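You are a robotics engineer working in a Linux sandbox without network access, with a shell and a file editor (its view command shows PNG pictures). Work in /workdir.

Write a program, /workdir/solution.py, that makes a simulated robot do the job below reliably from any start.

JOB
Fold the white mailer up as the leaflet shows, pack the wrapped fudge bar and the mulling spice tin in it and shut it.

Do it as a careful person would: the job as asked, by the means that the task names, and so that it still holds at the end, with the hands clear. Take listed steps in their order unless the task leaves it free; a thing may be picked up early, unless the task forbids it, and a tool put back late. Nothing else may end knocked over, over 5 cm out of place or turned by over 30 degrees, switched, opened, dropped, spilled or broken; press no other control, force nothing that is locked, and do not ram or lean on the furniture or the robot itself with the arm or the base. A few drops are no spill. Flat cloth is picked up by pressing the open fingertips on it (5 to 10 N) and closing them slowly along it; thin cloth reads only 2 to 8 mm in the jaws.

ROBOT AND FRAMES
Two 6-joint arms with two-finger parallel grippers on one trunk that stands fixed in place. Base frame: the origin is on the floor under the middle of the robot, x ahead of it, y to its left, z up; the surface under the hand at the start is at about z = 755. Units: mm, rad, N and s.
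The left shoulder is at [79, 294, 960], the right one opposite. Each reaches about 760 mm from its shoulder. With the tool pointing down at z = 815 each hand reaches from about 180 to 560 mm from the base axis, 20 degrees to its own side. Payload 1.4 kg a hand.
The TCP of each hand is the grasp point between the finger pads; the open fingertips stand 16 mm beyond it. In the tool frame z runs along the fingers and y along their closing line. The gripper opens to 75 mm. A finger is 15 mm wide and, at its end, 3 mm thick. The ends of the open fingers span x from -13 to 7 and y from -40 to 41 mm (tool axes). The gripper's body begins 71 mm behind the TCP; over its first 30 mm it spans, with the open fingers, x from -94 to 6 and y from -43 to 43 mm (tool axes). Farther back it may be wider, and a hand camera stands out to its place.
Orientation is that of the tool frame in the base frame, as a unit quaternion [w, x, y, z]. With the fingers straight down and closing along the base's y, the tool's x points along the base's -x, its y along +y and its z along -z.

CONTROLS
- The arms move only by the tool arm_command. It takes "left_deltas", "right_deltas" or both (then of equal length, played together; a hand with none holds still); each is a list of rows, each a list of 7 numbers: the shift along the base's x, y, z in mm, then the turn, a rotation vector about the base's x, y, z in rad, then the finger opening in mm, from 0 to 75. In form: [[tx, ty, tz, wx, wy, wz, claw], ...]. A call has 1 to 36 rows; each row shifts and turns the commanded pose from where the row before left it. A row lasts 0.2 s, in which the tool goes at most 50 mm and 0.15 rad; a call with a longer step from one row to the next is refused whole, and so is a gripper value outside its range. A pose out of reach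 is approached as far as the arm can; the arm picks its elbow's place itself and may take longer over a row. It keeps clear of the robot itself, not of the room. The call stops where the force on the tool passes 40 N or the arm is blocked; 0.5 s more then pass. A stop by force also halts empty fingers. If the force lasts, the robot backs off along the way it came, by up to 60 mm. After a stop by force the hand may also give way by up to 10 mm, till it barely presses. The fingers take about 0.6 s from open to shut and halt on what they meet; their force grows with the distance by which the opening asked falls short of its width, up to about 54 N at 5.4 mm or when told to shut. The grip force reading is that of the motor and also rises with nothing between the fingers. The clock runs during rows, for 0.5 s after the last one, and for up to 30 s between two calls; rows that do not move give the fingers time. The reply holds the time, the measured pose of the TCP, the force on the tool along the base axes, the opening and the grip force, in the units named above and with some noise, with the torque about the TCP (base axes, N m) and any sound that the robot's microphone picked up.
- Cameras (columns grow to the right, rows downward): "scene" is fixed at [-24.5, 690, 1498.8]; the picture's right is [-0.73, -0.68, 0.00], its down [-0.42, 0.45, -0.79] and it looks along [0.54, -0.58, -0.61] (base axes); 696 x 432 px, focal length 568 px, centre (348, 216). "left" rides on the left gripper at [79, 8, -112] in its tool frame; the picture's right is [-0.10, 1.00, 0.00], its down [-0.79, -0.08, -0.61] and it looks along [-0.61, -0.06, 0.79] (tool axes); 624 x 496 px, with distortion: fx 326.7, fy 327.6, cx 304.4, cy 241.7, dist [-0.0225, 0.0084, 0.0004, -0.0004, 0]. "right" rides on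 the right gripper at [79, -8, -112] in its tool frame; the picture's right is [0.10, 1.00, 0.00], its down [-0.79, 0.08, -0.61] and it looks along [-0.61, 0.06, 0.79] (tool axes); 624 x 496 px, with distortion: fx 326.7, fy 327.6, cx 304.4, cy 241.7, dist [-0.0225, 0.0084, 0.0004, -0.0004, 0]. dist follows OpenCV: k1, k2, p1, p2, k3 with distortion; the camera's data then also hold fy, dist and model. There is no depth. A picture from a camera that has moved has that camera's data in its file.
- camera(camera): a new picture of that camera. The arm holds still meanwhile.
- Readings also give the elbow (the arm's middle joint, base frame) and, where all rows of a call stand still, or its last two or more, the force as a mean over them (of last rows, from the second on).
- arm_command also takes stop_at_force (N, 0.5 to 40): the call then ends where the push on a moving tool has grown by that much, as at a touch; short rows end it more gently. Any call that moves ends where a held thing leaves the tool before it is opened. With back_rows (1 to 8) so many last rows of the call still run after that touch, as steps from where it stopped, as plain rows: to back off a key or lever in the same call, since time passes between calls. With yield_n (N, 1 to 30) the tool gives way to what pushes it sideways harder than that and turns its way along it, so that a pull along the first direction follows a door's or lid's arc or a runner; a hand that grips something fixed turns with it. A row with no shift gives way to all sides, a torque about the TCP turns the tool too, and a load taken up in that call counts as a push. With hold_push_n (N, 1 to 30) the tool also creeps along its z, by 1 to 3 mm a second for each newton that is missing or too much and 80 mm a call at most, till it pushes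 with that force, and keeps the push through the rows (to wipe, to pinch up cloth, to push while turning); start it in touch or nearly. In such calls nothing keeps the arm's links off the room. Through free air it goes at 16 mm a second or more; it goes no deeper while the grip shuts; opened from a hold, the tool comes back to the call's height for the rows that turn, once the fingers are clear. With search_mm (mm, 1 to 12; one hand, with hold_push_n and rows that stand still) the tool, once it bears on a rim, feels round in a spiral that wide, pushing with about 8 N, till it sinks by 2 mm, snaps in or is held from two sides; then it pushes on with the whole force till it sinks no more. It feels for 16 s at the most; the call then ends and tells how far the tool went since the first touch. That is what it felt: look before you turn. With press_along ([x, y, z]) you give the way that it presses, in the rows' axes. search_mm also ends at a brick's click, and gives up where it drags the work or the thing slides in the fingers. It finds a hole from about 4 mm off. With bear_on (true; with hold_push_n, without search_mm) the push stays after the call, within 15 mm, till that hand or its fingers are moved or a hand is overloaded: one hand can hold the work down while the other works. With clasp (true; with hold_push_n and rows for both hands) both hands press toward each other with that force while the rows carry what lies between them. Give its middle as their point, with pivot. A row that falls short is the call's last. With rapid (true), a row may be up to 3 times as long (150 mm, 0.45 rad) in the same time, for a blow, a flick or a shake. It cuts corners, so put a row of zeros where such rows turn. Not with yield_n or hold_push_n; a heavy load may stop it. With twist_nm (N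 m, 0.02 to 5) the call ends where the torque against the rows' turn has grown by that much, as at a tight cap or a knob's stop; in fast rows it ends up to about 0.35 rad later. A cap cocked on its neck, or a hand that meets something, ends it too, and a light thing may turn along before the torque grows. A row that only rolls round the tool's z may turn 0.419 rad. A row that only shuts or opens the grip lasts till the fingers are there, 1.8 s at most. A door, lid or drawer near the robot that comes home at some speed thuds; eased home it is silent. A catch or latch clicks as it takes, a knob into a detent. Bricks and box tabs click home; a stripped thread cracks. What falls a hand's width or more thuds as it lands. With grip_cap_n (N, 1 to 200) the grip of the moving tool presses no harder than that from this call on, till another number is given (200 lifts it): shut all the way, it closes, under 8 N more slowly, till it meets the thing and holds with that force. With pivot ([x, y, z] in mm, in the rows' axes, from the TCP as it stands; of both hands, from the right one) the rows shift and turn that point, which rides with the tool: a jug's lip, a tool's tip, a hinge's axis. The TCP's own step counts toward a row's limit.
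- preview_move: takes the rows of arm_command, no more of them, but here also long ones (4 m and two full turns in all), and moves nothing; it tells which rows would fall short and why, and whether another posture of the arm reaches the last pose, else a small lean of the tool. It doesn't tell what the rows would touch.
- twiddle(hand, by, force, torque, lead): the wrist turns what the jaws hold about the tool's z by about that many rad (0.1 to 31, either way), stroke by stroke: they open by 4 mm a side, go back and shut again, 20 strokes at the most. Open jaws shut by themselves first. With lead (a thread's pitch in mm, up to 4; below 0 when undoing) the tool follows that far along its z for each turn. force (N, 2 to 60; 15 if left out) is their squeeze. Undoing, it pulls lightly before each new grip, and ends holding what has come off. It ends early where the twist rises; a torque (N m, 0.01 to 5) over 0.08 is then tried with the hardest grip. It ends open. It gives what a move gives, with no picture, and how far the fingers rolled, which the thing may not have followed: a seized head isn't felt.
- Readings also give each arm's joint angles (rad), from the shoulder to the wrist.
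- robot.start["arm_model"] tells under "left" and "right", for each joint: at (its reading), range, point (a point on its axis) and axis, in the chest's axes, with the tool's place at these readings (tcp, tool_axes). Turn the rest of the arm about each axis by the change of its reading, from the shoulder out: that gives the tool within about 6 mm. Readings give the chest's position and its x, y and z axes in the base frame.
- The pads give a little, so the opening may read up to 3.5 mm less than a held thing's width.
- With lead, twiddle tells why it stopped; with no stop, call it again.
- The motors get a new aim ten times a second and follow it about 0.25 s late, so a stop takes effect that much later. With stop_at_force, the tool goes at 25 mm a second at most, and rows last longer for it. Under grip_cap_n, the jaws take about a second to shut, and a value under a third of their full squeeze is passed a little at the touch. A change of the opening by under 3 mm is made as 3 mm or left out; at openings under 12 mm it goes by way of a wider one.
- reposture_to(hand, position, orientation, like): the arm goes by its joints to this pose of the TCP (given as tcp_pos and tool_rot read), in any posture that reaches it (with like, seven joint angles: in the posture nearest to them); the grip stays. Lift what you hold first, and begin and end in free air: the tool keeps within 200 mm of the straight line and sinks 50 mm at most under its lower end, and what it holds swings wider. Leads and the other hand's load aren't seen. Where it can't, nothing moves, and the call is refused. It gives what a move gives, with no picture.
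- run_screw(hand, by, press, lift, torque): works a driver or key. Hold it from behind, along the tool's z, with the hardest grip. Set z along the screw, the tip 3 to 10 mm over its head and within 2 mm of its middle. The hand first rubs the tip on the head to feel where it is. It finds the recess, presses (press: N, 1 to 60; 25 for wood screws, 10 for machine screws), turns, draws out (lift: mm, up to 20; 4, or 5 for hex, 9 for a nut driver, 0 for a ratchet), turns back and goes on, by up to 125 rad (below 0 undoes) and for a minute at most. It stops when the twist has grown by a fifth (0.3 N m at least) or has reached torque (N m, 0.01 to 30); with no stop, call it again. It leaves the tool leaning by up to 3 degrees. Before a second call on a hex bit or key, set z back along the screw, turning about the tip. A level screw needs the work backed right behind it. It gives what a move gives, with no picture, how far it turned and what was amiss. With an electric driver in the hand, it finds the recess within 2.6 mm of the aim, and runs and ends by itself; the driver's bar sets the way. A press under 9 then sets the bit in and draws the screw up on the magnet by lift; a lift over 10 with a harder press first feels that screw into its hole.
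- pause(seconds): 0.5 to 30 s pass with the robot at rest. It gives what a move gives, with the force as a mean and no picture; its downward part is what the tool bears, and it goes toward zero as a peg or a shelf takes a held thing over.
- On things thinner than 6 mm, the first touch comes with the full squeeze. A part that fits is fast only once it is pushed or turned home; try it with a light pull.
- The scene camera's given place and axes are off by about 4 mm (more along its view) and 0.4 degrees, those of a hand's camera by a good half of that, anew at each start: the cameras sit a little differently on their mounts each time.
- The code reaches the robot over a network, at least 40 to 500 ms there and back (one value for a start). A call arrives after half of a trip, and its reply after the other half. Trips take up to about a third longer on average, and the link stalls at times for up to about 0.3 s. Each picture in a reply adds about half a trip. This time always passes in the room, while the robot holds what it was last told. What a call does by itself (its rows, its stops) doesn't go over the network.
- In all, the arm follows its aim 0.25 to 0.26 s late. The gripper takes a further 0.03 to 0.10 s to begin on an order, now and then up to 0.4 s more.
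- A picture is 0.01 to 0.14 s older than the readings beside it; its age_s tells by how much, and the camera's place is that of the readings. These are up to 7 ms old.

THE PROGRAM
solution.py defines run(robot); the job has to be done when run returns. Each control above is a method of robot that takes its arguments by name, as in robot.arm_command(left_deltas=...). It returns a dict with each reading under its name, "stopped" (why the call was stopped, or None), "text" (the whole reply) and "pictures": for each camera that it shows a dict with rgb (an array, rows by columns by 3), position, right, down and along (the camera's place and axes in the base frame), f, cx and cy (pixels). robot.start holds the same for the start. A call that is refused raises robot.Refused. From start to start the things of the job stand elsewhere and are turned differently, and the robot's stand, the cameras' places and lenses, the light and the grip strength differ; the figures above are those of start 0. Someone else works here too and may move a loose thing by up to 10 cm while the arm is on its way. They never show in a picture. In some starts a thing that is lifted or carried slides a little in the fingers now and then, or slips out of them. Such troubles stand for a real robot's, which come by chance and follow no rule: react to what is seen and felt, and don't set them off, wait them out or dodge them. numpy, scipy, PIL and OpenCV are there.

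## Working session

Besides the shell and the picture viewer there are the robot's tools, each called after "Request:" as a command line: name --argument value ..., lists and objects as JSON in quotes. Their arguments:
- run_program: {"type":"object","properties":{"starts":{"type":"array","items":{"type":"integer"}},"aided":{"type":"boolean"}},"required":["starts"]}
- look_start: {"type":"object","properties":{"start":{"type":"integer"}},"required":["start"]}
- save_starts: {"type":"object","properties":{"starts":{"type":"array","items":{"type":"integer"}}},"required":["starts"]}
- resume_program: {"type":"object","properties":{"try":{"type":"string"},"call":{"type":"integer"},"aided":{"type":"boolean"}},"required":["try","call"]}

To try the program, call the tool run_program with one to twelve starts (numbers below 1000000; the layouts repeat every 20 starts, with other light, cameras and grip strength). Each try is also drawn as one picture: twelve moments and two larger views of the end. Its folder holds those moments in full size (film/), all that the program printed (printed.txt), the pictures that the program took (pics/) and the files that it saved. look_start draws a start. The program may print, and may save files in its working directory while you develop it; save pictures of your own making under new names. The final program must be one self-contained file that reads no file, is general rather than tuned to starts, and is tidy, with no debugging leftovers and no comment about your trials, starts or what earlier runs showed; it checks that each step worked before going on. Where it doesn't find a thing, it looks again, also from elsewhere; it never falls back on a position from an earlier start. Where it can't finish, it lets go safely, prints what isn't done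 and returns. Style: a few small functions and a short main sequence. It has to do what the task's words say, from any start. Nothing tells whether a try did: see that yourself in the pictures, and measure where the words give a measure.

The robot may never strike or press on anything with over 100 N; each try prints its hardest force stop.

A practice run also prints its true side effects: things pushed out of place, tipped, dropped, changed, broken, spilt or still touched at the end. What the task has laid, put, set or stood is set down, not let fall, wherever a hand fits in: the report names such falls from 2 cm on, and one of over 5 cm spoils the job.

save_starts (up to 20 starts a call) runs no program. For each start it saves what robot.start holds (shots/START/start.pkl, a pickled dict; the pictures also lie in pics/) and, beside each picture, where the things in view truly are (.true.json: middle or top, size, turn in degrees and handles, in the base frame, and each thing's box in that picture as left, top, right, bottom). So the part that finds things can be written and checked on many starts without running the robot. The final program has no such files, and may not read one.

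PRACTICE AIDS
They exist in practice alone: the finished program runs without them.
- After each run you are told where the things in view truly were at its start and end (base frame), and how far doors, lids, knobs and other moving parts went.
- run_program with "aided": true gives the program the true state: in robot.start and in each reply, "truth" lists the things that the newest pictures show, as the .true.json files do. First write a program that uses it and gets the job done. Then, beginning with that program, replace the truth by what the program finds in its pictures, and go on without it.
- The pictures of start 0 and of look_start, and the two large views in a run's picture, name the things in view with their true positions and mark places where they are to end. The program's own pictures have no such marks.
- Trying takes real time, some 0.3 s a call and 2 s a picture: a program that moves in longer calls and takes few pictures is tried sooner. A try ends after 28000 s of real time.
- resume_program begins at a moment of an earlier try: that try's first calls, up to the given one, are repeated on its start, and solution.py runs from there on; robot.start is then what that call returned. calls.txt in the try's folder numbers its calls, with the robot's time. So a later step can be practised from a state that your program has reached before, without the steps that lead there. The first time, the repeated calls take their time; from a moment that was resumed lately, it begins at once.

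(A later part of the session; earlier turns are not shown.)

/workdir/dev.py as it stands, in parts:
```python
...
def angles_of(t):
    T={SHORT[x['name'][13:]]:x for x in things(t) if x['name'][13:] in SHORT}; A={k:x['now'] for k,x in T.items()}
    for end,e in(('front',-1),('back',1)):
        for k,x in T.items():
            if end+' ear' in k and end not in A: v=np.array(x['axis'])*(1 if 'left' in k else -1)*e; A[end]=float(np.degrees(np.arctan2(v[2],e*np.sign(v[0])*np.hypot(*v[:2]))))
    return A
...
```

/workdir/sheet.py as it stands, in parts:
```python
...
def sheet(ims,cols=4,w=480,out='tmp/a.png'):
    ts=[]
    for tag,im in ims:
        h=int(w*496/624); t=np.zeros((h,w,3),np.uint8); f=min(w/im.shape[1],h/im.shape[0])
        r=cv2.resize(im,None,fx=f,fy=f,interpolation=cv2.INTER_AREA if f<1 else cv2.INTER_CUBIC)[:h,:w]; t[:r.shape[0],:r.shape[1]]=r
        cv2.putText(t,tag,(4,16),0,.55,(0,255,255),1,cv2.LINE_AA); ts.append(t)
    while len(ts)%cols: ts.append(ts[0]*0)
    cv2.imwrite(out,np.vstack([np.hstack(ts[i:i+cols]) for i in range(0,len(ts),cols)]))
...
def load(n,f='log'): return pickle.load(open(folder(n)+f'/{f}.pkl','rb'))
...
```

View /workdir/tmp/b.png

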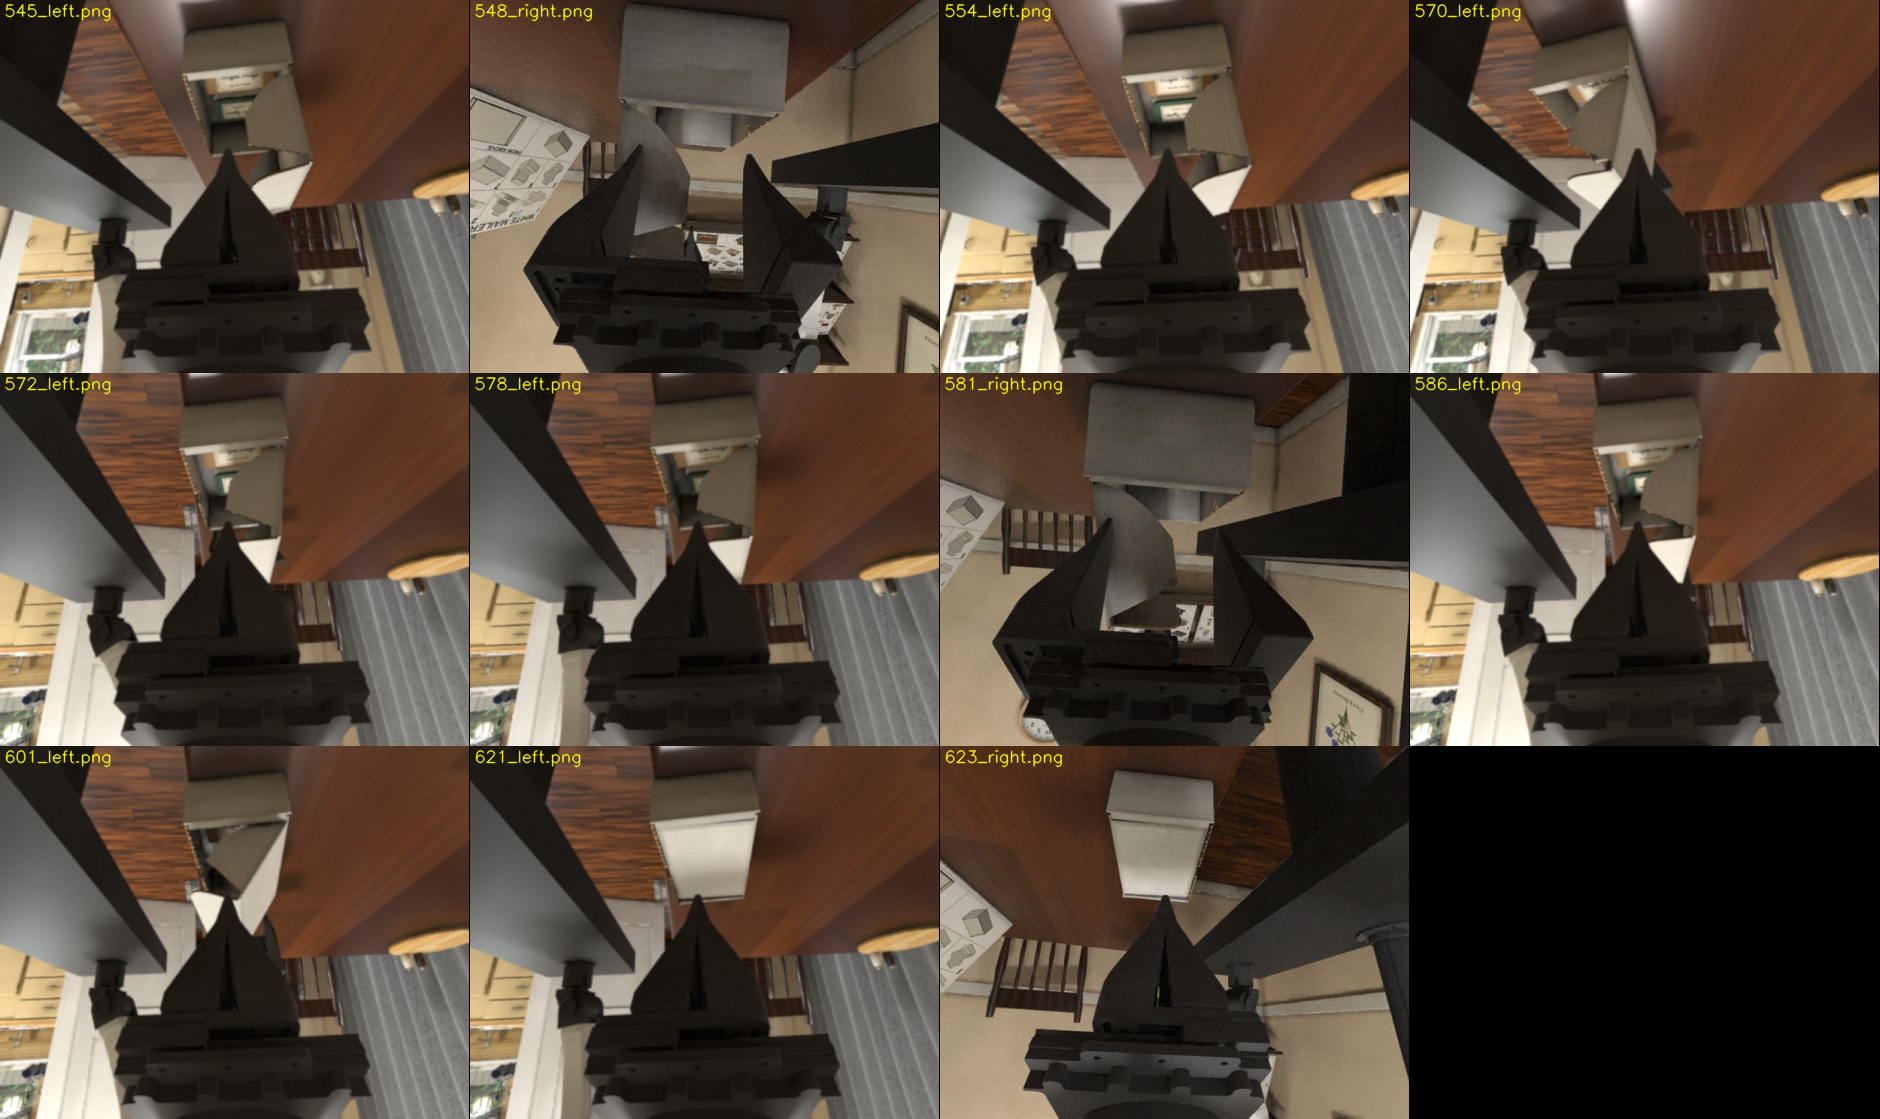

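```bash
cd /workdir; sed -n 1,235p src/b_bench.py; cat mk.sh; cat devrun.py | head -120
```

```text
# ---------------------------------------------------------------- moving and looking

WORK_PLACE = shift(385, 0, TABLE)
FREE_GRIP = 200


class At(NamedTuple):
    """A waypoint: the fingertips' pose, the force that they exert, their opening and their torque (N mm)."""
    pose: np.ndarray
    force: tuple = (0, 0, 0)
    grip: float = None
    torque: tuple = (0, 0, 0)


class Bench:
    """Both arms, and what is known of the mailer: its place in the room and the angles of its creases."""

    def __init__(self, robot):
        self.robot = robot
        self.arms = {s: Arm(s, robot.start) for s in SIDES}
        self.mailer = self.first_place = WORK_PLACE
        self.angles = dict.fromkeys(PANELS, 0.0)
        self.last_seen = {}
        self.clicks = 0

    def tips(self, s):
        return inv(self.mailer) @ self.arms[s].tool(self.arms[s].q) @ TIP

    def aim(self, s):
        return inv(self.mailer) @ self.arms[s].tool(self.arms[s].wanted) @ TIP

    def trail(self, s):
        return (self.aim(s) - self.tips(s))[:3, 3]

    def within_reach(self, s, pose):
        """A pose to look from, drawn as far toward the arm's shoulder as it has to be."""
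        for _ in range(10):
            with suppress(Stuck):
                self.arms[s].joints_for(shift(12, -s * 12) @ self.mailer @ pose, self.arms[s].q)
                break
            pose = shift(-10, s * 12) @ pose
        return pose

    def go(self, s, *path, **options):
        self.move({s: path}, **options)

    def move(self, paths, step=30, **options):
        """Take the hands through their waypoints (or bare poses) together, by at most step in a row."""
        aims = {s: [(self.mailer @ self.aim(s), self.arms[s].push, self.arms[s].grip)] for s in paths}
        for k in range(max(map(len, paths.values()))):
            legs = {s: (aims[s][-1], self.in_room(path[k], aims[s][-1][2]) if k < len(path) else aims[s][-1])
                    for s, path in paths.items()}
            n = max(row_count(*leg, step) for leg in legs.values())
            for s, ((A, a, _), (B, b, grip)) in legs.items():
                aims[s] += [(blend(A, B, f), a + f * (b - a), grip) for f in np.arange(1, n + 1) / n]
        self.play({s: rows[1:] for s, rows in aims.items()}, **options)

    def steer(self, paths, limit=5):
        """Take the hands through their waypoints two at a time, and push the harder the more they are held back.
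        paths maps a hand to its waypoints and to the axes along which it makes up for that."""
        extra = {s: np.zeros(3) for s in paths}
        for k in range(0, len(paths[LEFT][0]), 2):
            self.move({s: [at._replace(force=at.force + extra[s]) for at in path[k:k + 2]]
                       for s, (path, _) in paths.items()}, step=6)
            for s, (_, axes) in paths.items():
                extra[s] = np.clip(extra[s] + 0.2 * self.trail(s) * axes, -limit, limit)

    def in_room(self, at, grip):
        at = at if isinstance(at, At) else At(at)
        push = vec(at.force, at.torque) @ self.mailer[:3, :3].T
        return self.mailer @ at.pose, push, grip if at.grip is None else at.grip

    def play(self, aims, **options):
        """Send the aims as rows. Card that gives way between the fingers stops both arms early: go on from there."""
        arms = {s: copy.copy(self.arms[s]) for s in aims}
        rows = {arm.name + '_deltas': [arm.row(*aim) for aim in aims[s][:36]] for s, arm in arms.items()}
        reply = self.robot.arm_command(**rows, **options)
        self.arms.update(arms)
        self.hear(reply)
        stop, done = reply['stopped'], 36
        idle = {s: [(self.mailer @ self.aim(s), arm.push, arm.grip)] for s, arm in self.arms.items() if s not in aims}
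        for s, arm in self.arms.items():
            if stop or s in aims and 'out of reach' in reply['text']:
                arm.restart()
        if stop:
            require('left the tool' in stop, stop)
            if idle:
                self.play(idle)
            done = min(int(re.search(r'row (\d+)', stop)[1]), max(map(len, aims.values())) - 1)
        rest = {s: rows[done:] for s, rows in aims.items()}
        if all(rest.values()):
            self.play(rest, **options)

    def hear(self, reply):
        for arm in self.arms.values():
            arm.read(reply)
        self.clicks += sum(sounds.count('click') for sounds in re.findall(r'heard: (.*)', reply['text']))

    def grip(self, s, width, cap=FREE_GRIP, rows=3):
        """Open or shut the fingers where they are."""
        self.play({s: [(self.mailer @ self.aim(s), self.arms[s].push, width)] * rows}, grip_cap_n=cap)

    def wait(self, seconds):
        self.hear(self.robot.pause(seconds=seconds))

    def settle(self, s):
        """In free air, make up for what is left of the joints' friction."""
        for _ in range(2):
            if np.linalg.norm(self.trail(s)) > 1.2:
                self.arms[s].learn_lag()
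                self.go(s, self.aim(s))

    def look(self, camera):
        """A picture from a hand's camera, or with camera None from the fixed one; the hands are masked in it."""
        name = SIDES.get(camera, 'scene')
        view = View(self.robot.camera(camera=name)['pictures'][name])
        if camera:
            arm = self.arms[camera]
            arm.q = arm.solve(view.pose @ inv(CAMERA_MOUNT[camera]), arm.q)
            view.pose = arm.tool(arm.q) @ arm.mount
        for s, arm in self.arms.items():
            for hull in arm.hand_parts():
                view.hide(apply(inv(view.pose), hull), 5 if s == camera else 8)
        return view

    def sight(self, s, loose, shapes=({},)):
        """Measure the mailer's place and its loose creases (name: low, high) with a hand's camera; gives the picture.
        Each of the shapes tells angles that it may have in place of the known ones."""
        view, arm = self.look(s), self.arms[s]
        camera, angles = locate(view, self.mailer, [{**self.angles, **shape} for shape in shapes], loose)
        seen, tips = view.pose @ inv(camera), (self.mailer @ self.tips(s))[:3, 3]
        R = rz(yaw_of(seen))
        x, y, z = tips - R @ apply(inv(seen), tips)
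        self.mailer, self.angles, arm.bias = rigid(R, (x, y, TABLE)), angles, arm.bias + (0, 0, TABLE - z)
        view.pose = self.mailer @ camera
        return view

    def approach(self, s, at, loose={}, shapes=({},)):
        """Go to a waypoint and look from there, once more if the mailer turns out to lie elsewhere."""
        for _ in range(3):
            expected = self.mailer
            self.go(s, at)
            view = self.sight(s, loose, shapes)
            if distance(self.mailer, expected) < 15:
                return view
        raise Stuck('the mailer does not stay in place')


def row_count(start, end, step):
    (A, a, _), (B, b, _) = start, end
    needs = distance(A, B) / step, np.linalg.norm(turn_of(B @ inv(A))) / 6.3, np.linalg.norm(b[0] - a[0]) / 3
    return int(np.ceil(max(*needs, 0.5)))


def outlook(b, s):
    """A hand's place of rest: clear of the mailer however it is folded, and with all of it in view."""
    if b.angles[part(s, 'outer')] > 80:
        return At(hand(s, (-10, 150, 190), -90, 30), grip=0)
    return At(b.within_reach(s, hand(s, (-10, 215, 205), -90, 17)), grip=75)


def park(b, *hands):
    b.move({s: [outlook(b, s)] for s in hands}, step=45)


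def survey(b, s, loose={}, shapes=({},)):
    """Look at the mailer from the hand's place of rest, and if that fails from nearer the robot."""
    try:
        return b.approach(s, outlook(b, s), loose, shapes)
    except Stuck:
        view = b.approach(s, At(hand(s, (-70, 140, 200), -65, 15), grip=75), loose, shapes)
        park(b, s)
        return view


def let_go(b):
    """Open both hands a little, draw them back the way they point and park them."""
    for s in sorted(SIDES, key=lambda s: b.arms[s].push[0, 2], reverse=True):
        with suppress(Stuck, b.robot.Refused):
            pose = b.tips(s)
            if pose[2, 3] < 170:
                b.go(s, *[At(pose, grip=min(75, b.arms[s].width + 12))] * 3, grip_cap_n=FREE_GRIP)
                b.go(s, withdrawn(pose, 70), step=10)
        with suppress(Stuck, b.robot.Refused):
            park(b, s)


# ---------------------------------------------------------------- finding the mailer

def calibrate(b, sightings):
    """Fit the arms' errors and the mailer's place to camera poses seen against the blank; gives the typical miss."""
    guess = b.mailer

    def misses(x):
        b.mailer, out = shift(*30 * x[18:20]) @ guess @ rigid(rz(30 * x[20])), [x]
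        for arm, errors in zip(b.arms.values(), x[:18].reshape(2, 9)):
            arm.offsets, arm.bias = errors[:6] * JOINT_ERROR, errors[6:] * 7
        for s, q, camera in sightings:
            told, seen = b.arms[s].tool(q) @ TIP, b.mailer @ camera @ inv(b.arms[s].mount) @ TIP
            out += [(seen - told)[:3, 3], turn_of(seen @ inv(told)) / 0.35]
        return np.concatenate(out)
    x = least_squares(misses, np.zeros(21), loss='soft_l1', f_scale=1.5).x
    return np.sqrt(np.mean(misses(x)[21:] ** 2))


def sight_blank(b, s, pose, first):
    """The joint readings at a pose over the flat blank, and the camera's true pose there."""
    b.go(s, At(b.within_reach(s, pose), grip=75), step=45)
    b.settle(s)
    view, arm = b.look(s), b.arms[s]
    if first:
        arm.mount = fit_mount(view, arm)
    return s, arm.q, locate(view, b.mailer, [b.angles], {}, doubt=3)[0]


def find_mailer(b):
    """Find the flat blank, and learn from views of it how far the arms' readings are off."""
    for camera in (None, LEFT, RIGHT):
        view = b.look(camera)
        support, pose = search_place(view, inv(WORK_PLACE) @ view.pose, b.angles, 200)
        if support > 60:
            break
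    require(support > 60, 'the flat mailer is not in sight')
    b.mailer = view.pose @ inv(pose)
    park(b, LEFT, RIGHT)
    sightings = []
    for s in SIDES:
        poses = (hand(s, (-50, 40, 95), -25, 12), hand(s, (40, 60, 50), -20, 10, -25), hand(s, (0, 110, 70), -80, 15),
                 hand(s, (-20, 150, 60), -90, 30))
        for pose in poses:
            sightings.append(sight_blank(b, s, pose, pose is poses[0]))
            require(calibrate(b, sightings) < 3, 'the views of the mailer do not agree')
        park(b, s)
#!/bin/bash
# mk.sh "kwargs": dev solution.py round the current sol.py
cd /workdir; ./build.sh; printf "import sys\nsys.path.insert(0,'/workdir')\nimport devrun\ndef run(robot): devrun.main(robot,$1)\n" > solution.py
"""Development wrapper round sol.py: logs estimates against the truth, keeps pictures and checkpoints."""
import sys,pickle,glob,copy,traceback,inspect,time
sys.path.insert(0,'/workdir')
import numpy as np, sol
from sheet import folder
from dev import things,angles_of,ab,brief
np.set_printoptions(precision=0,suppress=True,linewidth=200)
def where():
    f=inspect.currentframe()
    while f:
        if f.f_code.co_filename.endswith('sol.py') and f.f_code.co_name not in('go','move','play','grip','approach','park','survey','look','sight','settle','wait','steer'): return f'{f.f_code.co_name}:{f.f_lineno}'
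        f=f.f_back
def state(b): return copy.deepcopy({k:v for k,v in b.__dict__.items() if k!='robot'})
class Spy:
    def __init__(s,robot,n=0): s._r=robot; s.start=robot.start; s.Refused=robot.Refused; s.n=n; s.log=[]; s.calls=[]; s.last=robot.start; s.truth=robot.start.get('truth'); s.bench=None
    def __getattr__(s,name):
        def f(**kw):
            r=getattr(s._r,name)(**kw); s.n+=1; w=where()
            if r.get('truth'): s.truth=r['truth']
            if name=='camera':
                p=r['pictures'][kw['camera']]
                s.log.append(dict(tag=f'{s.n} {w}',cam=kw['camera'],pic=p,truth=r.get('truth'),state=state(s.bench)))
            else:
                s.last=r; s.calls.append(dict(n=s.n,at=w,kw=kw,reply={k:v for k,v in r.items() if k not in('pictures',)}))
                if r.get('stopped'): print('  STOP',s.n,w,r['stopped'][:90])
                for l in r['text'].split('\n'):
                    if any(k in l.lower() for k in('heard','short','reach')): print('  TEXT',s.n,w,l[-100:])
            return r
        return f
FIT=[]; CHEAT=[]
def true_place(t):
    m=[x for x in things(t) if x['name']=='white mailer']
    return sol.rigid(sol.rz(m[0]['yaw']+90),(*m[0]['centre'][:2],sol.TABLE)) if m else None
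def cheat(b,s,loose,sight):
    """True angles; the place from the picture, begun at the true one plus the last offset."""
    view=b.look(s); t=b.robot.truth; b.angles={**b.angles,**angles_of(t)}; P=true_place(t); look=b.look; arm=b.arms[s]; bias=arm.bias
    first=not hasattr(b,'off')
    if P is not None and not first: b.mailer=b.off@P
    G=b.mailer; b.look=lambda s: view
    sp=sol.search_place; sol.search_place=lambda view,camera,angles,span: sp(view,camera,angles,16)
    try:
        sight(b,s,{})
        if not first and (sol.distance(b.mailer,G)>11 or abs(sol.yaw_of(sol.inv(G)@b.mailer))>4): FIT.append('FAR'); b.mailer=G; arm.bias=bias
        elif P is not None: b.off=sol.shift(*(b.mailer-P)[:3,3])
    except sol.Stuck: FIT.append('NONE')
    finally: del b.look; sol.search_place=sp
    return view
def hook():
    fit,sight,spot,hear,cal=sol.fit_mailer,sol.Bench.sight,sol.spot,sol.Bench.hear,sol.calibrate
    def fit2(*a,**k): r=fit(*a,**k); FIT.append(f'{r[2]:.2f}'); return r
    def sight2(b,s,loose,*a,**k):
        del FIT[:]; old=b.mailer
        try: return cheat(b,s,loose,sight) if CHEAT else sight(b,s,loose,*a,**k)
        finally:
            t=b.robot.truth; A=angles_of(t); m=[x for x in things(t) if x['name']=='white mailer']; L=b.robot.log[-1]; L.update(loose=loose,after=state(b))
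            d=sol.inv(old)@b.mailer
            e=f"err{b.mailer[0,3]-m[0]['centre'][0]:.0f},{b.mailer[1,3]-m[0]['centre'][1]:.0f},{sol.yaw_of(b.mailer)-m[0]['yaw']-90:.0f}" if m else ''
            off=[k for k in sol.PANELS if k in loose or (k in A and abs(A[k]-b.angles[k])>12)]
            print(f" #{len(b.robot.log)-1} {b.robot.n} {where()} {'LR'[s<0]} {' '.join(FIT)} M{b.mailer[0,3]:.0f},{b.mailer[1,3]:.0f},{sol.yaw_of(b.mailer):.0f} d{d[0,3]:.0f},{d[1,3]:.0f} {e} h{b.arms[s].bias[2]:.0f}",*[f"{ab(k)}{'=' if k in loose else '!'}{b.angles[k]:.0f}"+(f'/{A[k]:.0f}' if k in A else '') for k in off])
    def spot2(view,item,*a,**k):
        r=spot(view,item,*a,**k); b=B[0]; T=[x for x in things(b.robot.truth) if item.name in x['name']]; b.robot.log[-1].update(spot=(item.name,a,r,view.pose))
        print(f" #{len(b.robot.log)-1} {b.robot.n} {where()} {item.name}",None if r is None else f'{r[:3,3]} y{sol.yaw_of(r):.0f}','true',*[f"{np.array(x['centre'])} y{x['yaw']} t{x.get('tilt')}" for x in T]); return r
    def hear2(b,r):
        hear(b,r); c=b.robot.calls[-1]; c.update(tips={s:b.tips(s) for s in sol.SIDES},aim={s:b.aim(s) for s in sol.SIDES},push={s:b.arms[s].push for s in sol.SIDES})
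    def cal2(b,s): r=cal(b,s); len(s)==8 and print(' calib',*FIT,f'rms {r:.2f}',np.degrees([a.offsets for a in b.arms.values()]).round(1).tolist(),*[a.bias for a in b.arms.values()],b.mailer[:2,3]); return r
    ea=sol.ear_angle
    def ea2(v,m,a,n): r=ea(v,m,a,n); print('     ear',r,'true',angles_of(B[0].robot.truth).get(n)); return r
    sol.ear_angle=ea2
    sol.fit_mailer,sol.Bench.sight,sol.spot,sol.Bench.hear,sol.calibrate=fit2,sight2,spot2,hear2,cal2
B=[]
def film(names,rows,cams):
    """Cut the moves of these functions into short calls, with a picture after each."""
    play=sol.Bench.play
    def play2(b,aims,**o):
        w=where()
        if w.split(':')[0] not in names or getattr(b,'_in',0): return play(b,aims,**o)
        n=len(next(iter(aims.values()))); k=-(-n//rows); cuts=np.linspace(0,n,k+1).round().astype(int)
        for i,j in zip(cuts,cuts[1:]):
            b._in=1
            try: play(b,{s:a[i:j] for s,a in aims.items()},**o)
            finally: b._in=0
            for c in cams: b.robot.camera(camera=sol.SIDES[{'own':1,'other':-1}[c]*list(aims)[0]] if c in('own','other') else c)
            print(f"   ~{len(b.robot.log)-len(cams)} {w}",*[f"{'LR'[s<0]}{b.aim(s)[:3,3]} tr{b.trail(s)} w{b.arms[s].width:.0f}/{b.arms[s].grip:.0f}" for s in aims],'|',' '.join(x for x in brief(b.robot.truth).split() if not SHOW or any(x.startswith(p) for p in SHOW)))
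    sol.Bench.play=play2
SHOW=[]
def main(robot,resume=None,until=99,tries=None,snap=(),rows=6,cams=('scene',),show='',cheating=False,steps=0,mid=False):
    """resume: (run, step number)"""
    out=sys.stdout; sys.stdout=open('out.txt','w',buffering=1); hook(); film(snap,rows,cams); SHOW[:]=show.split(); CHEAT[:]=[1]*cheating; first=0; t0=time.time()
    if resume:
        cks=[(r[1],*pickle.load(open(folder(r[0])+f'/ck_{r[1]}.pkl','rb'))) for r in ([resume] if isinstance(resume,tuple) else resume)]
        first,n,st=min(cks,key=lambda c:sum(np.abs(a.reading[:3,3]-robot.start[a.name+'_tcp_pos']).sum() for a in c[2]['arms'].values()))
        if steps: until=first+steps-1
        for a in st['arms'].values():
            if hasattr(a,'rising'): a.lag=np.zeros(6); a.way=2.*a.rising-1; del a.rising
        b=sol.Bench.__new__(sol.Bench); b.first_place=sol.WORK_PLACE; b.__dict__.update(st); b.robot=spy=Spy(robot,n)
        if mid:
            for a in b.arms.values(): a.read(robot.start); a.grip=round(a.width); a.restart()
            exec(mid)
    else: spy=Spy(robot); b=sol.Bench(spy)
    spy.bench=b; B.append(b); res='all done'
    try:
        for k,(what,step) in list(enumerate(sol.STEPS))[first:until+1]:
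            pickle.dump((spy.n,state(b)),open(f'ck_{k}.pkl','wb')); print(f"STEP {k} {what} call {spy.n} t{spy.last['time_s']:.0f} real{time.time()-t0:.0f}")
            if not sol.attempt(b,step,**({'tries':tries} if tries else {})): res=f'FAILED {k} {what}'; break
        else: pickle.dump((spy.n,state(b)),open(f'ck_{k+1}.pkl','wb'))
    except Exception: traceback.print_exc(file=sys.stdout); res='CRASH'
    print('END',res,spy.n,brief(spy.truth)); pickle.dump(spy.log,open('log.pkl','wb')); pickle.dump(spy.calls,open('calls.pkl','wb')); sys.stdout=out; print(res)
```

```bash
cd /workdir; sed -n 550,633p src/c_steps.py; sed -n 540,580p runs/076_start213/calls.txt | tr '\n' ';'; cat tr.sh o.sh; cat tmp/calls.py; python3 - <<'E'
import cv2,numpy as np
a=[cv2.imread(f'/workdir/runs/076_start213/pics/{n}.png') for n in ('548_right','554_left','570_left')]
cv2.imwrite('/workdir/tmp/b.png',np.hstack(a))
E
```

```text
# ---------------------------------------------------------------- shutting the lid

def bend_flap(b):
    """The right hand holds the lid while the left pushes the tuck flap over."""
    def at(angle, force, gap=0):
        point, normal = on_panel('flap', (267, 35, -gap), {'back': 89, 'flap': angle})
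        return At(hand(LEFT, point, -90, 58), force * normal, 0)
    rest = b.angles['flap']
    with holding_lid(b, RIGHT, 0):
        lid = b.aim(RIGHT)
        behind = at(0, 0, 20).pose
        b.go(LEFT, At(hand(LEFT, (60, 170, 230), -90, 55), grip=0), withdrawn(behind, 50), behind, at(rest, 0, 8))
        b.settle(LEFT)
        path = [at(a, np.interp(a - rest, (0, 30, 100), (0, 2, 3.5)), 1.5) for a in np.linspace(rest, 135, 20)]
        b.steer({LEFT: (path, (1, 0, 1)), RIGHT: ([At(lid, -at.force * (1, 0, 0)) for at in path], (1, 0, 0))})
        b.wait(6)
        b.move({LEFT: [at(115, 2.5), at(95, 1), at(75, 0), at(65, 0, 5)], RIGHT: [lid] * 2}, step=8)
        b.go(LEFT, shift(0, 130, 15) @ b.aim(LEFT))
        park(b, LEFT)
    b.angles['flap'] = 78


def fold_flap(b):
    loose = {'lid': (-12, 20), 'flap': (-25, 100)}
    survey(b, LEFT, loose)
    if b.angles['flap'] < 62:
        bend_flap(b)
        survey(b, LEFT, loose)
    require(b.angles['flap'] >= 62, 'the tuck flap does not stay bent')


def fold_wing(b, s):
    """Push a wing in by its edge, then pinch it flat against the lid, so that it springs back to square."""
    name = part(s, 'wing')

    def front_tip(x, y, yaw=-90, grip=50):
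        return At(hand(s, (x, y, 105), yaw, 75) @ shift(y=s * grip / 2), grip=grip)

    def at(angle, rest):
        load = np.interp(angle, (60, 105), (3.5, 0)) * (rest < 90)
        (x, y, _), normal = on_panel(name, (157, s * 114.3, 0), {'back': 89.5 + load, 'lid': load, name: angle})
        force = normal * np.interp(angle - rest, (0, 30, 110, 140), (0, 1.8, 2.5, 0))
        return front_tip(x, s * y, grip=np.interp(angle, (120, 150), (66, 58)) - x)._replace(force=force)
    loose = {'lid': (-12, 20), name: (-10, 115)}
    survey(b, -s)
    with holding_front(b, -s):
        survey(b, s, loose)
        b.go(s, At(hand(s, (30, 220, 140), -90, 55), grip=50), front_tip(80, 170, -75), front_tip(80, 104, -75))
        b.settle(s)
        b.go(s, front_tip(50, 104, -75), front_tip(7, 101, -75)._replace(force=(-3.2, 0, 0)), step=5)
        for angles in np.split(np.linspace(70, 158, 10), 2):
            b.go(s, *[at(a, 0) for a in angles], step=8)
        b.wait(6)
        b.go(s, *[at(a, 93) for a in (140, 120, 100, 85)], step=8)
        b.go(s, shift(y=s * 80) @ b.aim(s))
        park(b, s)
    b.angles[name] = 92
    survey(b, s, loose)
    require(b.angles[name] >= 85, f'the {name} does not stay in')


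def astride(front, rear):
    """The left hand's pose and opening that put its fingertips on two points."""
    across = rear - front
    return hand(LEFT, (front + rear) / 2, -90, 25, np.degrees(np.arctan2(across[2], across[0]))), np.linalg.norm(across)


def push_lid(lid, force, grip, slope=0, lever=69, gap=0):
    """The rear fingertip on the back of the lid."""
    point, normal = on_panel('lid', (115 + lever, 0, -gap), {'back': 89.5, 'lid': lid})
    return At(astride(point - ry(-slope) @ (grip, 0, 0), point)[0], force * normal, grip)


def pinch_lid(lid, flap, rest, gap=0):
    """One fingertip on the lid and one on its flap, with the force that keeps both bent from their angles at rest."""
    angles = {'back': 89.5, 'lid': lid, 'flap': flap}
    (front, on_flap), (rear, on_lid) = on_panel('flap', (251, 0, -gap), angles), on_panel('lid', (184, 0, 0), angles)
    flap_force, torque = 3.8 * (flap - rest['flap']) / 31, 35 + 3.9 * (lid - rest['lid'])
    lid_force = max(0.2, (torque - flap_force * (31 + 105 * np.cos(np.radians(flap)))) / 69)
    pose, grip = astride(front, rear)
    return At(pose, lid_force * on_lid + flap_force * on_flap, grip)


540 1106.7 s pause;541 1108.9 s arm_command;542 1110.1 s arm_command;543 1112.1 s arm_command;544 1112.3 s camera;545 1116.3 s arm_command;546 1117.4 s arm_command;547 1120.6 s arm_command;548 1122.0 s arm_command;549 1123.1 s arm_command;550 1124.3 s arm_command;551 1125.6 s arm_command;552 1126.8 s arm_command;553 1128.1 s arm_command;554 1129.3 s arm_command;555 1130.4 s arm_command;556 1133.2 s arm_command;557 1139.0 s pause;558 1140.7 s arm_command;559 1142.4 s arm_command;560 1145.0 s arm_command;561 1146.9 s arm_command;562 1147.8 s arm_command;563 1148.0 s camera;564 1151.6 s arm_command;565 1151.8 s camera;#!/bin/bash
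for f in /workdir/runs/$(printf %03d $1)_*; do echo -n "${f##*start}: "; awk '/^STEP/{s=$2} /^Trouble/{sub(/^Trouble: (the )?/,""); printf "[%s %s] ", s, substr($0,1,44)} /^END/{print $2,$3,$4}' $f/out.txt; done
#!/bin/bash
# o.sh run start from_step [to_step]
sed -n "/STEP $3 /,/STEP $((${4:-99}+1)) /p" /workdir/runs/$(printf %03d $1)_start$2/out.txt | grep -v '^END' | sed -E 's/; the commanded pose.*//; s/heard: //' | cut -c1-${W:-150}
import sys; sys.path.insert(0,'/workdir')
import sheet,numpy as np,sol
from dev import *
np.set_printoptions(precision=0,suppress=True,linewidth=200)
show=sys.argv[2].split() if len(sys.argv)>2 else []
for run,lo,hi in eval(sys.argv[1]):
    print(run)
    for c in sheet.load(run,'calls'):
        if lo<=c['n']<=hi:
            r=c['reply']; o=[]
            for s,h in sol.SIDES.items():
                if h+'_deltas' in c['kw']: o.append(f"{h[0].upper()}{c['tips'][s][:3,3]} tr{(c['aim'][s]-c['tips'][s])[:3,3]} w{r[h+'_width']:.1f}/{c['kw'][h+'_deltas'][-1][-1]:.0f} F{r[h+'_finger_force']:.0f}")
            if o: print(c['n'],c['at'].split(':')[0][:9]+':'+c['at'].split(':')[1],*o,*[x for x in brief(r.get('truth')).split() if x.split('=')[0] in show or x[0] in 'My' and 'M' in show],'CLICK'*r['text'].count('click'),'STOP' if r['stopped'] else '')
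```

View /workdir/tmp/b.png

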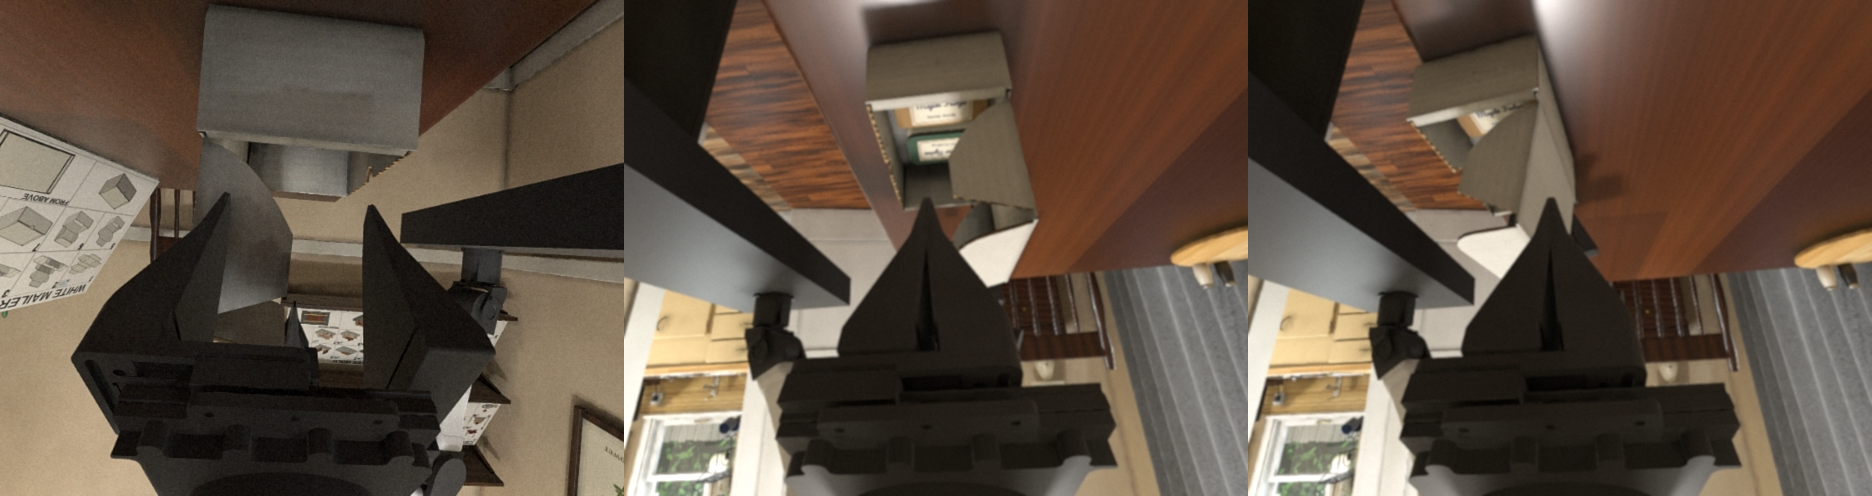

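```bash
cd /workdir; ls -d runs/*/ck_16.pkl runs/*/ck_17.pkl 2>/dev/null | awk -F/ '{print $2,$3}' | tail -70 | tr '\n' ';'; echo; grep -c . runs/076_start213/calls.txt; grep camera runs/076_start213/calls.txt | tail -16 | tr '\n' ';'; sed -n '/^class Arm/,/^# ----/p' src/a_base.py
```

```text
063_start0 ck_16.pkl;065_start117 ck_16.pkl;066_start121 ck_16.pkl;066_start123 ck_16.pkl;066_start128 ck_16.pkl;067_start102 ck_16.pkl;067_start105 ck_16.pkl;067_start120 ck_16.pkl;067_start135 ck_16.pkl;067_start138 ck_16.pkl;068_start141 ck_16.pkl;068_start143 ck_16.pkl;068_start144 ck_16.pkl;068_start146 ck_16.pkl;068_start148 ck_16.pkl;068_start151 ck_16.pkl;068_start154 ck_16.pkl;068_start156 ck_16.pkl;068_start157 ck_16.pkl;069_start150 ck_16.pkl;069_start150 ck_17.pkl;069_start160 ck_16.pkl;069_start160 ck_17.pkl;069_start165 ck_16.pkl;069_start165 ck_17.pkl;069_start167 ck_16.pkl;069_start167 ck_17.pkl;069_start169 ck_16.pkl;069_start169 ck_17.pkl;069_start172 ck_16.pkl;069_start172 ck_17.pkl;069_start173 ck_16.pkl;069_start173 ck_17.pkl;069_start175 ck_16.pkl;069_start175 ck_17.pkl;070_start160 ck_16.pkl;070_start160 ck_17.pkl;070_start167 ck_16.pkl;070_start167 ck_17.pkl;070_start175 ck_16.pkl;070_start175 ck_17.pkl;070_start178 ck_16.pkl;070_start178 ck_17.pkl;070_start181 ck_16.pkl;070_start181 ck_17.pkl;070_start183 ck_16.pkl;070_start183 ck_17.pkl;070_start184 ck_16.pkl;070_start184 ck_17.pkl;070_start190 ck_16.pkl;070_start190 ck_17.pkl;070_start194 ck_16.pkl;070_start194 ck_17.pkl;
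565
453 920.8 s camera;465 952.3 s camera;467 955.5 s camera;475 965.7 s camera;488 997.8 s camera;490 999.9 s camera;493 1007.2 s camera;499 1014.9 s camera;514 1046.9 s camera;516 1052.2 s camera;522 1062.5 s camera;525 1074.9 s camera;530 1081.5 s camera;544 1112.3 s camera;563 1148.0 s camera;565 1151.8 s camera;class Arm:
    """One arm: its kinematics, the errors of its readings and the pose that it was last told."""

    def __init__(self, s, start):
        self.name = SIDES[s]
        model, chest = start['arm_model'][self.name], vec(*start['chest position'])
        self.home = np.array(model['at'])[JOINTS]
        self.limits = np.array(model['range'])[JOINTS]
        self.points = np.array(model['point'])[JOINTS] + chest
        self.axes = unit(np.array(model['axis'])[JOINTS])
        self.rest = rigid(Rotation.from_matrix(np.array(model['tool_axes']).T).as_matrix(), model['tcp'] + chest)
        self.offsets, self.bias = np.zeros(6), np.zeros(3)
        self.mount, self.lag = CAMERA_MOUNT[s], np.zeros(6)
        self.read(start)
        self.grip = self.width
        self.restart()
        self.stopped = False

    def read(self, reply):
        w, *xyz = reply[self.name + '_tool_rot']
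        self.reading = rigid(Rotation.from_quat([*xyz, w]).as_matrix(), reply[self.name + '_tcp_pos'])
        self.q = self.solve(self.reading, np.array(reply[self.name + '_joint angles'])[JOINTS])
        self.width = reply[self.name + '_width']

    def restart(self):
        """After a stop, the robot takes the measured pose as its command."""
        self.told, self.push, self.stopped = self.reading, np.zeros((2, 3)), True
        self.wanted, self.loaded, self.way = self.q, self.q, np.zeros(6)

    def chain(self, q):
        T, points, axes = np.eye(4), [], []
        for point, axis, angle in zip(self.points, self.axes, np.degrees(q - self.home)):
            points.append(apply(T, point))
            axes.append(T[:3, :3] @ axis)
            T = T @ about(point, turn(axis * angle))
        return T @ self.rest, np.array(points), np.array(axes)

    def solve(self, goal, q):
        for _ in range(40):
            T, points, axes = self.chain(q)
            miss = np.r_[(goal - T)[:3, 3], 200 * np.radians(turn_of(goal @ inv(T)))]
            if np.abs(miss).max() < 0.03:
                return q
            J = np.vstack([np.cross(axes, T[:3, 3] - points).T, 200 * axes.T])
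            step = np.linalg.solve(J.T @ J + 30 * np.eye(6), J.T @ miss)
            q = np.clip(q + step * min(1, 0.3 / np.abs(step).max()), *(self.limits + [-0.3, 0.3]).T)
        raise Stuck(f'the {self.name} hand cannot reach {goal[:3, 3].round()}')

    def tool(self, q):
        """Where the tool truly is at these joint readings."""
        return shift(*self.bias) @ self.chain(q + self.offsets)[0]

    def joints_for(self, tips, q):
        return self.solve(shift(*-self.bias) @ tips @ inv(TIP), q + self.offsets) - self.offsets

    def row(self, tips, push, grip):
        """The next row. It leads the soft joints by their friction and by as much as the push bends them."""
        self.wanted, self.push, self.grip = self.joints_for(tips, self.wanted), push, grip
        T, points, axes = self.chain(self.wanted)
        torques = np.cross(axes, (T @ TIP)[:3, 3] - points) @ push[0] + axes @ push[1]
        loaded = self.wanted + torques / JOINT_STIFFNESS
        travel, self.loaded = loaded - self.loaded, loaded
        self.way = np.where(np.abs(travel) > 4e-4, np.sign(travel), self.way)
        self.lag = self.lag * np.exp(-np.abs(travel) / 0.5)
        T = self.chain(np.clip(loaded + self.way * JOINT_FRICTION + self.lag, *(self.limits + [0.02, -0.02]).T))[0]
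        step, spin = (T - self.told)[:3, 3], turn_of(T @ inv(self.told))
        step, spin = step / max(1, np.linalg.norm(step) / 49), spin / max(1, np.linalg.norm(spin) / 8.5)
        self.told = rigid(turn(spin) @ self.told[:3, :3], self.told[:3, 3] + step)
        return [*step.tolist(), *np.radians(spin).tolist(), float(grip)]

    def learn_lag(self):
        """Put what is missing in free air down to the joints, or after a stop to the command that the robot took."""
        if self.stopped:
            wanted, self.stopped = self.chain(self.wanted)[0], False
            self.told = rigid((self.reading @ inv(wanted) @ self.told)[:3, :3],
                              (self.told + self.reading - wanted)[:3, 3])
        else:
            miss = self.wanted - self.q
            way = np.where(np.abs(miss) > 1e-3, np.sign(miss), self.way)
            self.lag, self.way = np.clip(self.lag + np.where(way == self.way, 0.8, 0.4) * miss, -0.015, 0.015), way

    def hand_parts(self):
        fingers = [part * (1, s, 1) + (0, s * self.width / 2, 0) for s in SIDES for part in FINGER_PARTS]
        load = [LOAD] if self.grip == 0 and self.width > 30 else []
        return [apply(self.tool(self.q), part) for part in fingers + [HAND_BODY] + load]


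# ---------------------------------------------------------------- pictures
```

```bash
cd /workdir; cat > tmp/bl.py <<'E'
import sys,glob; sys.path.insert(0,'/workdir')
import sheet,numpy as np,sol
from dev import *
np.set_printoptions(precision=0,suppress=True,linewidth=220)
for d in sorted(sum([glob.glob(f'runs/{int(r):03d}_start*') for r in sys.argv[1:]],[])):
    run=str(int(d[5:8]))+'_'+d.split('start')[-1]
    try: cs=sheet.load(run,'calls')
    except Exception: continue
    o=[]
    for c in cs:
        if c['at'] and c['at'].startswith('bend_lid') and 'left_deltas' in c['kw'] and np.linalg.norm(c['push'][1][0])>0.5:
            t=(c['aim'][1]-c['tips'][1])[:3,3]; r=(c['aim'][-1]-c['tips'][-1])[:3,3]; A=angles_of(c['reply'].get('truth')) if c['reply'].get('truth') else {}
            o.append(f"{t[0]:.0f},{t[2]:.0f}|{r[0]:.0f}|{A.get('lid',-99):.0f}")
    if o: print(run,*o[:7],'W',*[f"{A.get(k,-1):.0f}" for k in sol.PANELS if 'wing' in k])
E
python3 tmp/bl.py 66 67 68 69 70 71 72 74 75; grep -n "JOINT_STIFFNESS\|JOINT_FRICTION" src/a_base.py | head -3
```

```text
67_102 -3,2|2|12 -2,-0|2|23 3,2|2|38 3,0|1|48 2,-0|1|58 W 93 91
67_105 2,-1|44|9 3,3|44|8 -3,1|45|10 -0,0|45|12 -5,-1|45|15 -3,-1|6|11 0,-2|9|17 W 94 91
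67_113 0,1|53|11 2,0|54|12 -3,-1|55|14 4,3|56|13 -5,-1|56|15 W 93 90
67_120 -2,-2|4|13 1,-1|4|25 2,-0|4|37 -3,-3|4|44 -3,-4|5|55 W 92 94
67_132 -2,-1|48|10 1,1|50|12 -1,-1|51|13 1,3|52|14 -6,-1|52|16 -2,-1|21|14 1,-3|35|10 W 91 92
67_135 -4,2|3|11 -4,-0|3|22 4,2|3|39 1,-0|3|48 1,-0|3|59 W 91 93
67_138 27,-6|4|31 17,-8|4|35 -8,6|5|37 -6,10|5|50 -9,5|5|58 W 93 108
67_139 -0,0|24|8 9,8|49|3 -4,-2|49|4 -3,-3|49|13 -7,-0|49|14 3,-0|27|9 13,7|49|2 W 92 94
68_141 -5,1|-0|11 -3,-0|-0|23 2,-0|0|37 4,1|-0|50 1,-1|0|59 W 92 91
68_143 -4,1|3|11 -2,-1|4|23 4,1|4|38 3,-0|4|49 1,-0|4|59 W 92 92
68_144 -4,2|0|12 -2,1|0|24 3,1|1|39 2,1|1|49 0,0|1|60 W 92 89
68_146 -4,1|3|11 -3,1|3|23 2,1|3|38 4,1|3|50 2,1|3|60 W 92 92
68_148 -3,-1|3|12 -1,-1|3|24 3,2|3|39 2,1|3|49 -0,-0|3|59 W 91 93
68_151 -2,2|4|12 -5,0|4|21 4,2|4|39 1,0|4|48 1,-0|4|59 W 92 91
68_154 -2,1|1|10 -4,-2|1|16 4,1|1|34 3,0|3|46 2,1|5|58 W 90 91
68_156 -4,2|2|11 -4,1|2|23 3,1|2|39 3,0|2|49 1,-0|2|60 W 92 93
68_157 -3,2|2|12 -4,1|2|23 4,1|2|39 2,1|2|49 1,-0|2|59 W 91 93
69_150 -2,-2|2|12 -1,-1|2|24 3,2|2|38 2,2|2|49 -1,-1|2|58 W 92 91
69_160 -1,-2|4|12 -1,-2|4|23 3,1|4|38 1,0|4|47 2,2|3|60 W 92 94
69_165 -3,2|-2|10 -6,0|-2|19 6,3|-2|39 1,-0|-2|47 1,0|-2|59 W 91 91
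69_167 -4,3|2|12 -4,2|2|23 3,2|2|39 0,-1|2|48 1,1|2|61 W 91 93
69_169 -4,1|2|12 -3,1|2|23 4,1|2|39 1,-1|3|48 2,0|2|59 W 92 95
69_172 -4,2|3|11 -3,1|3|23 2,1|3|38 3,0|3|50 1,-0|3|60 W 91 93
69_173 -5,3|3|12 -3,1|3|24 3,-0|3|38 3,2|3|50 1,-0|3|59 W 93 90
69_175 4,0|53|7 0,-0|53|6 2,1|53|6 -2,-3|53|12 2,4|53|10 -3,-1|3|14 1,-0|3|27 W 92 91
70_160 -3,3|3|10 -6,1|3|20 5,2|3|37 2,-1|3|46 2,-1|3|56 W 91 91
70_167 -4,2|-1|10 -2,1|-1|21 2,1|-1|35 3,-0|-1|47 2,-0|-1|56 W 92 92
70_175 -3,2|1|10 -6,-0|1|19 5,1|1|37 3,-1|1|46 1,-1|1|56 W 92 90
70_178 -2,-1|1|10 -4,-2|1|19 5,2|1|37 1,1|1|45 0,1|1|56 W 92 92
70_181 -3,2|2|10 -6,-1|2|19 5,1|2|37 3,1|2|47 1,0|2|57 W 92 89
70_183 -2,2|0|10 -7,-1|0|17 6,2|0|38 2,0|0|46 1,0|0|56 W 92 92
70_184 -3,2|4|12 -5,-0|4|20 4,1|4|37 2,0|4|46 1,-0|4|55 W 92 91
70_190 -1,-1|-1|10 -3,-2|-1|20 5,3|-1|38 0,-0|-1|45 -0,0|-1|56 W 93 93
70_194 -2,2|-1|11 -7,-0|-1|18 4,2|-1|37 2,1|-1|46 1,1|-1|57 W 91 93
121:JOINT_STIFFNESS = vec(80, 80, 80, 10, 10, 10) * 1000
122:JOINT_FRICTION = np.radians([0.2, 0.56, 0.45, 0.33, 0.33, 0.27])
198:        loaded = self.wanted + torques / JOINT_STIFFNESS
```

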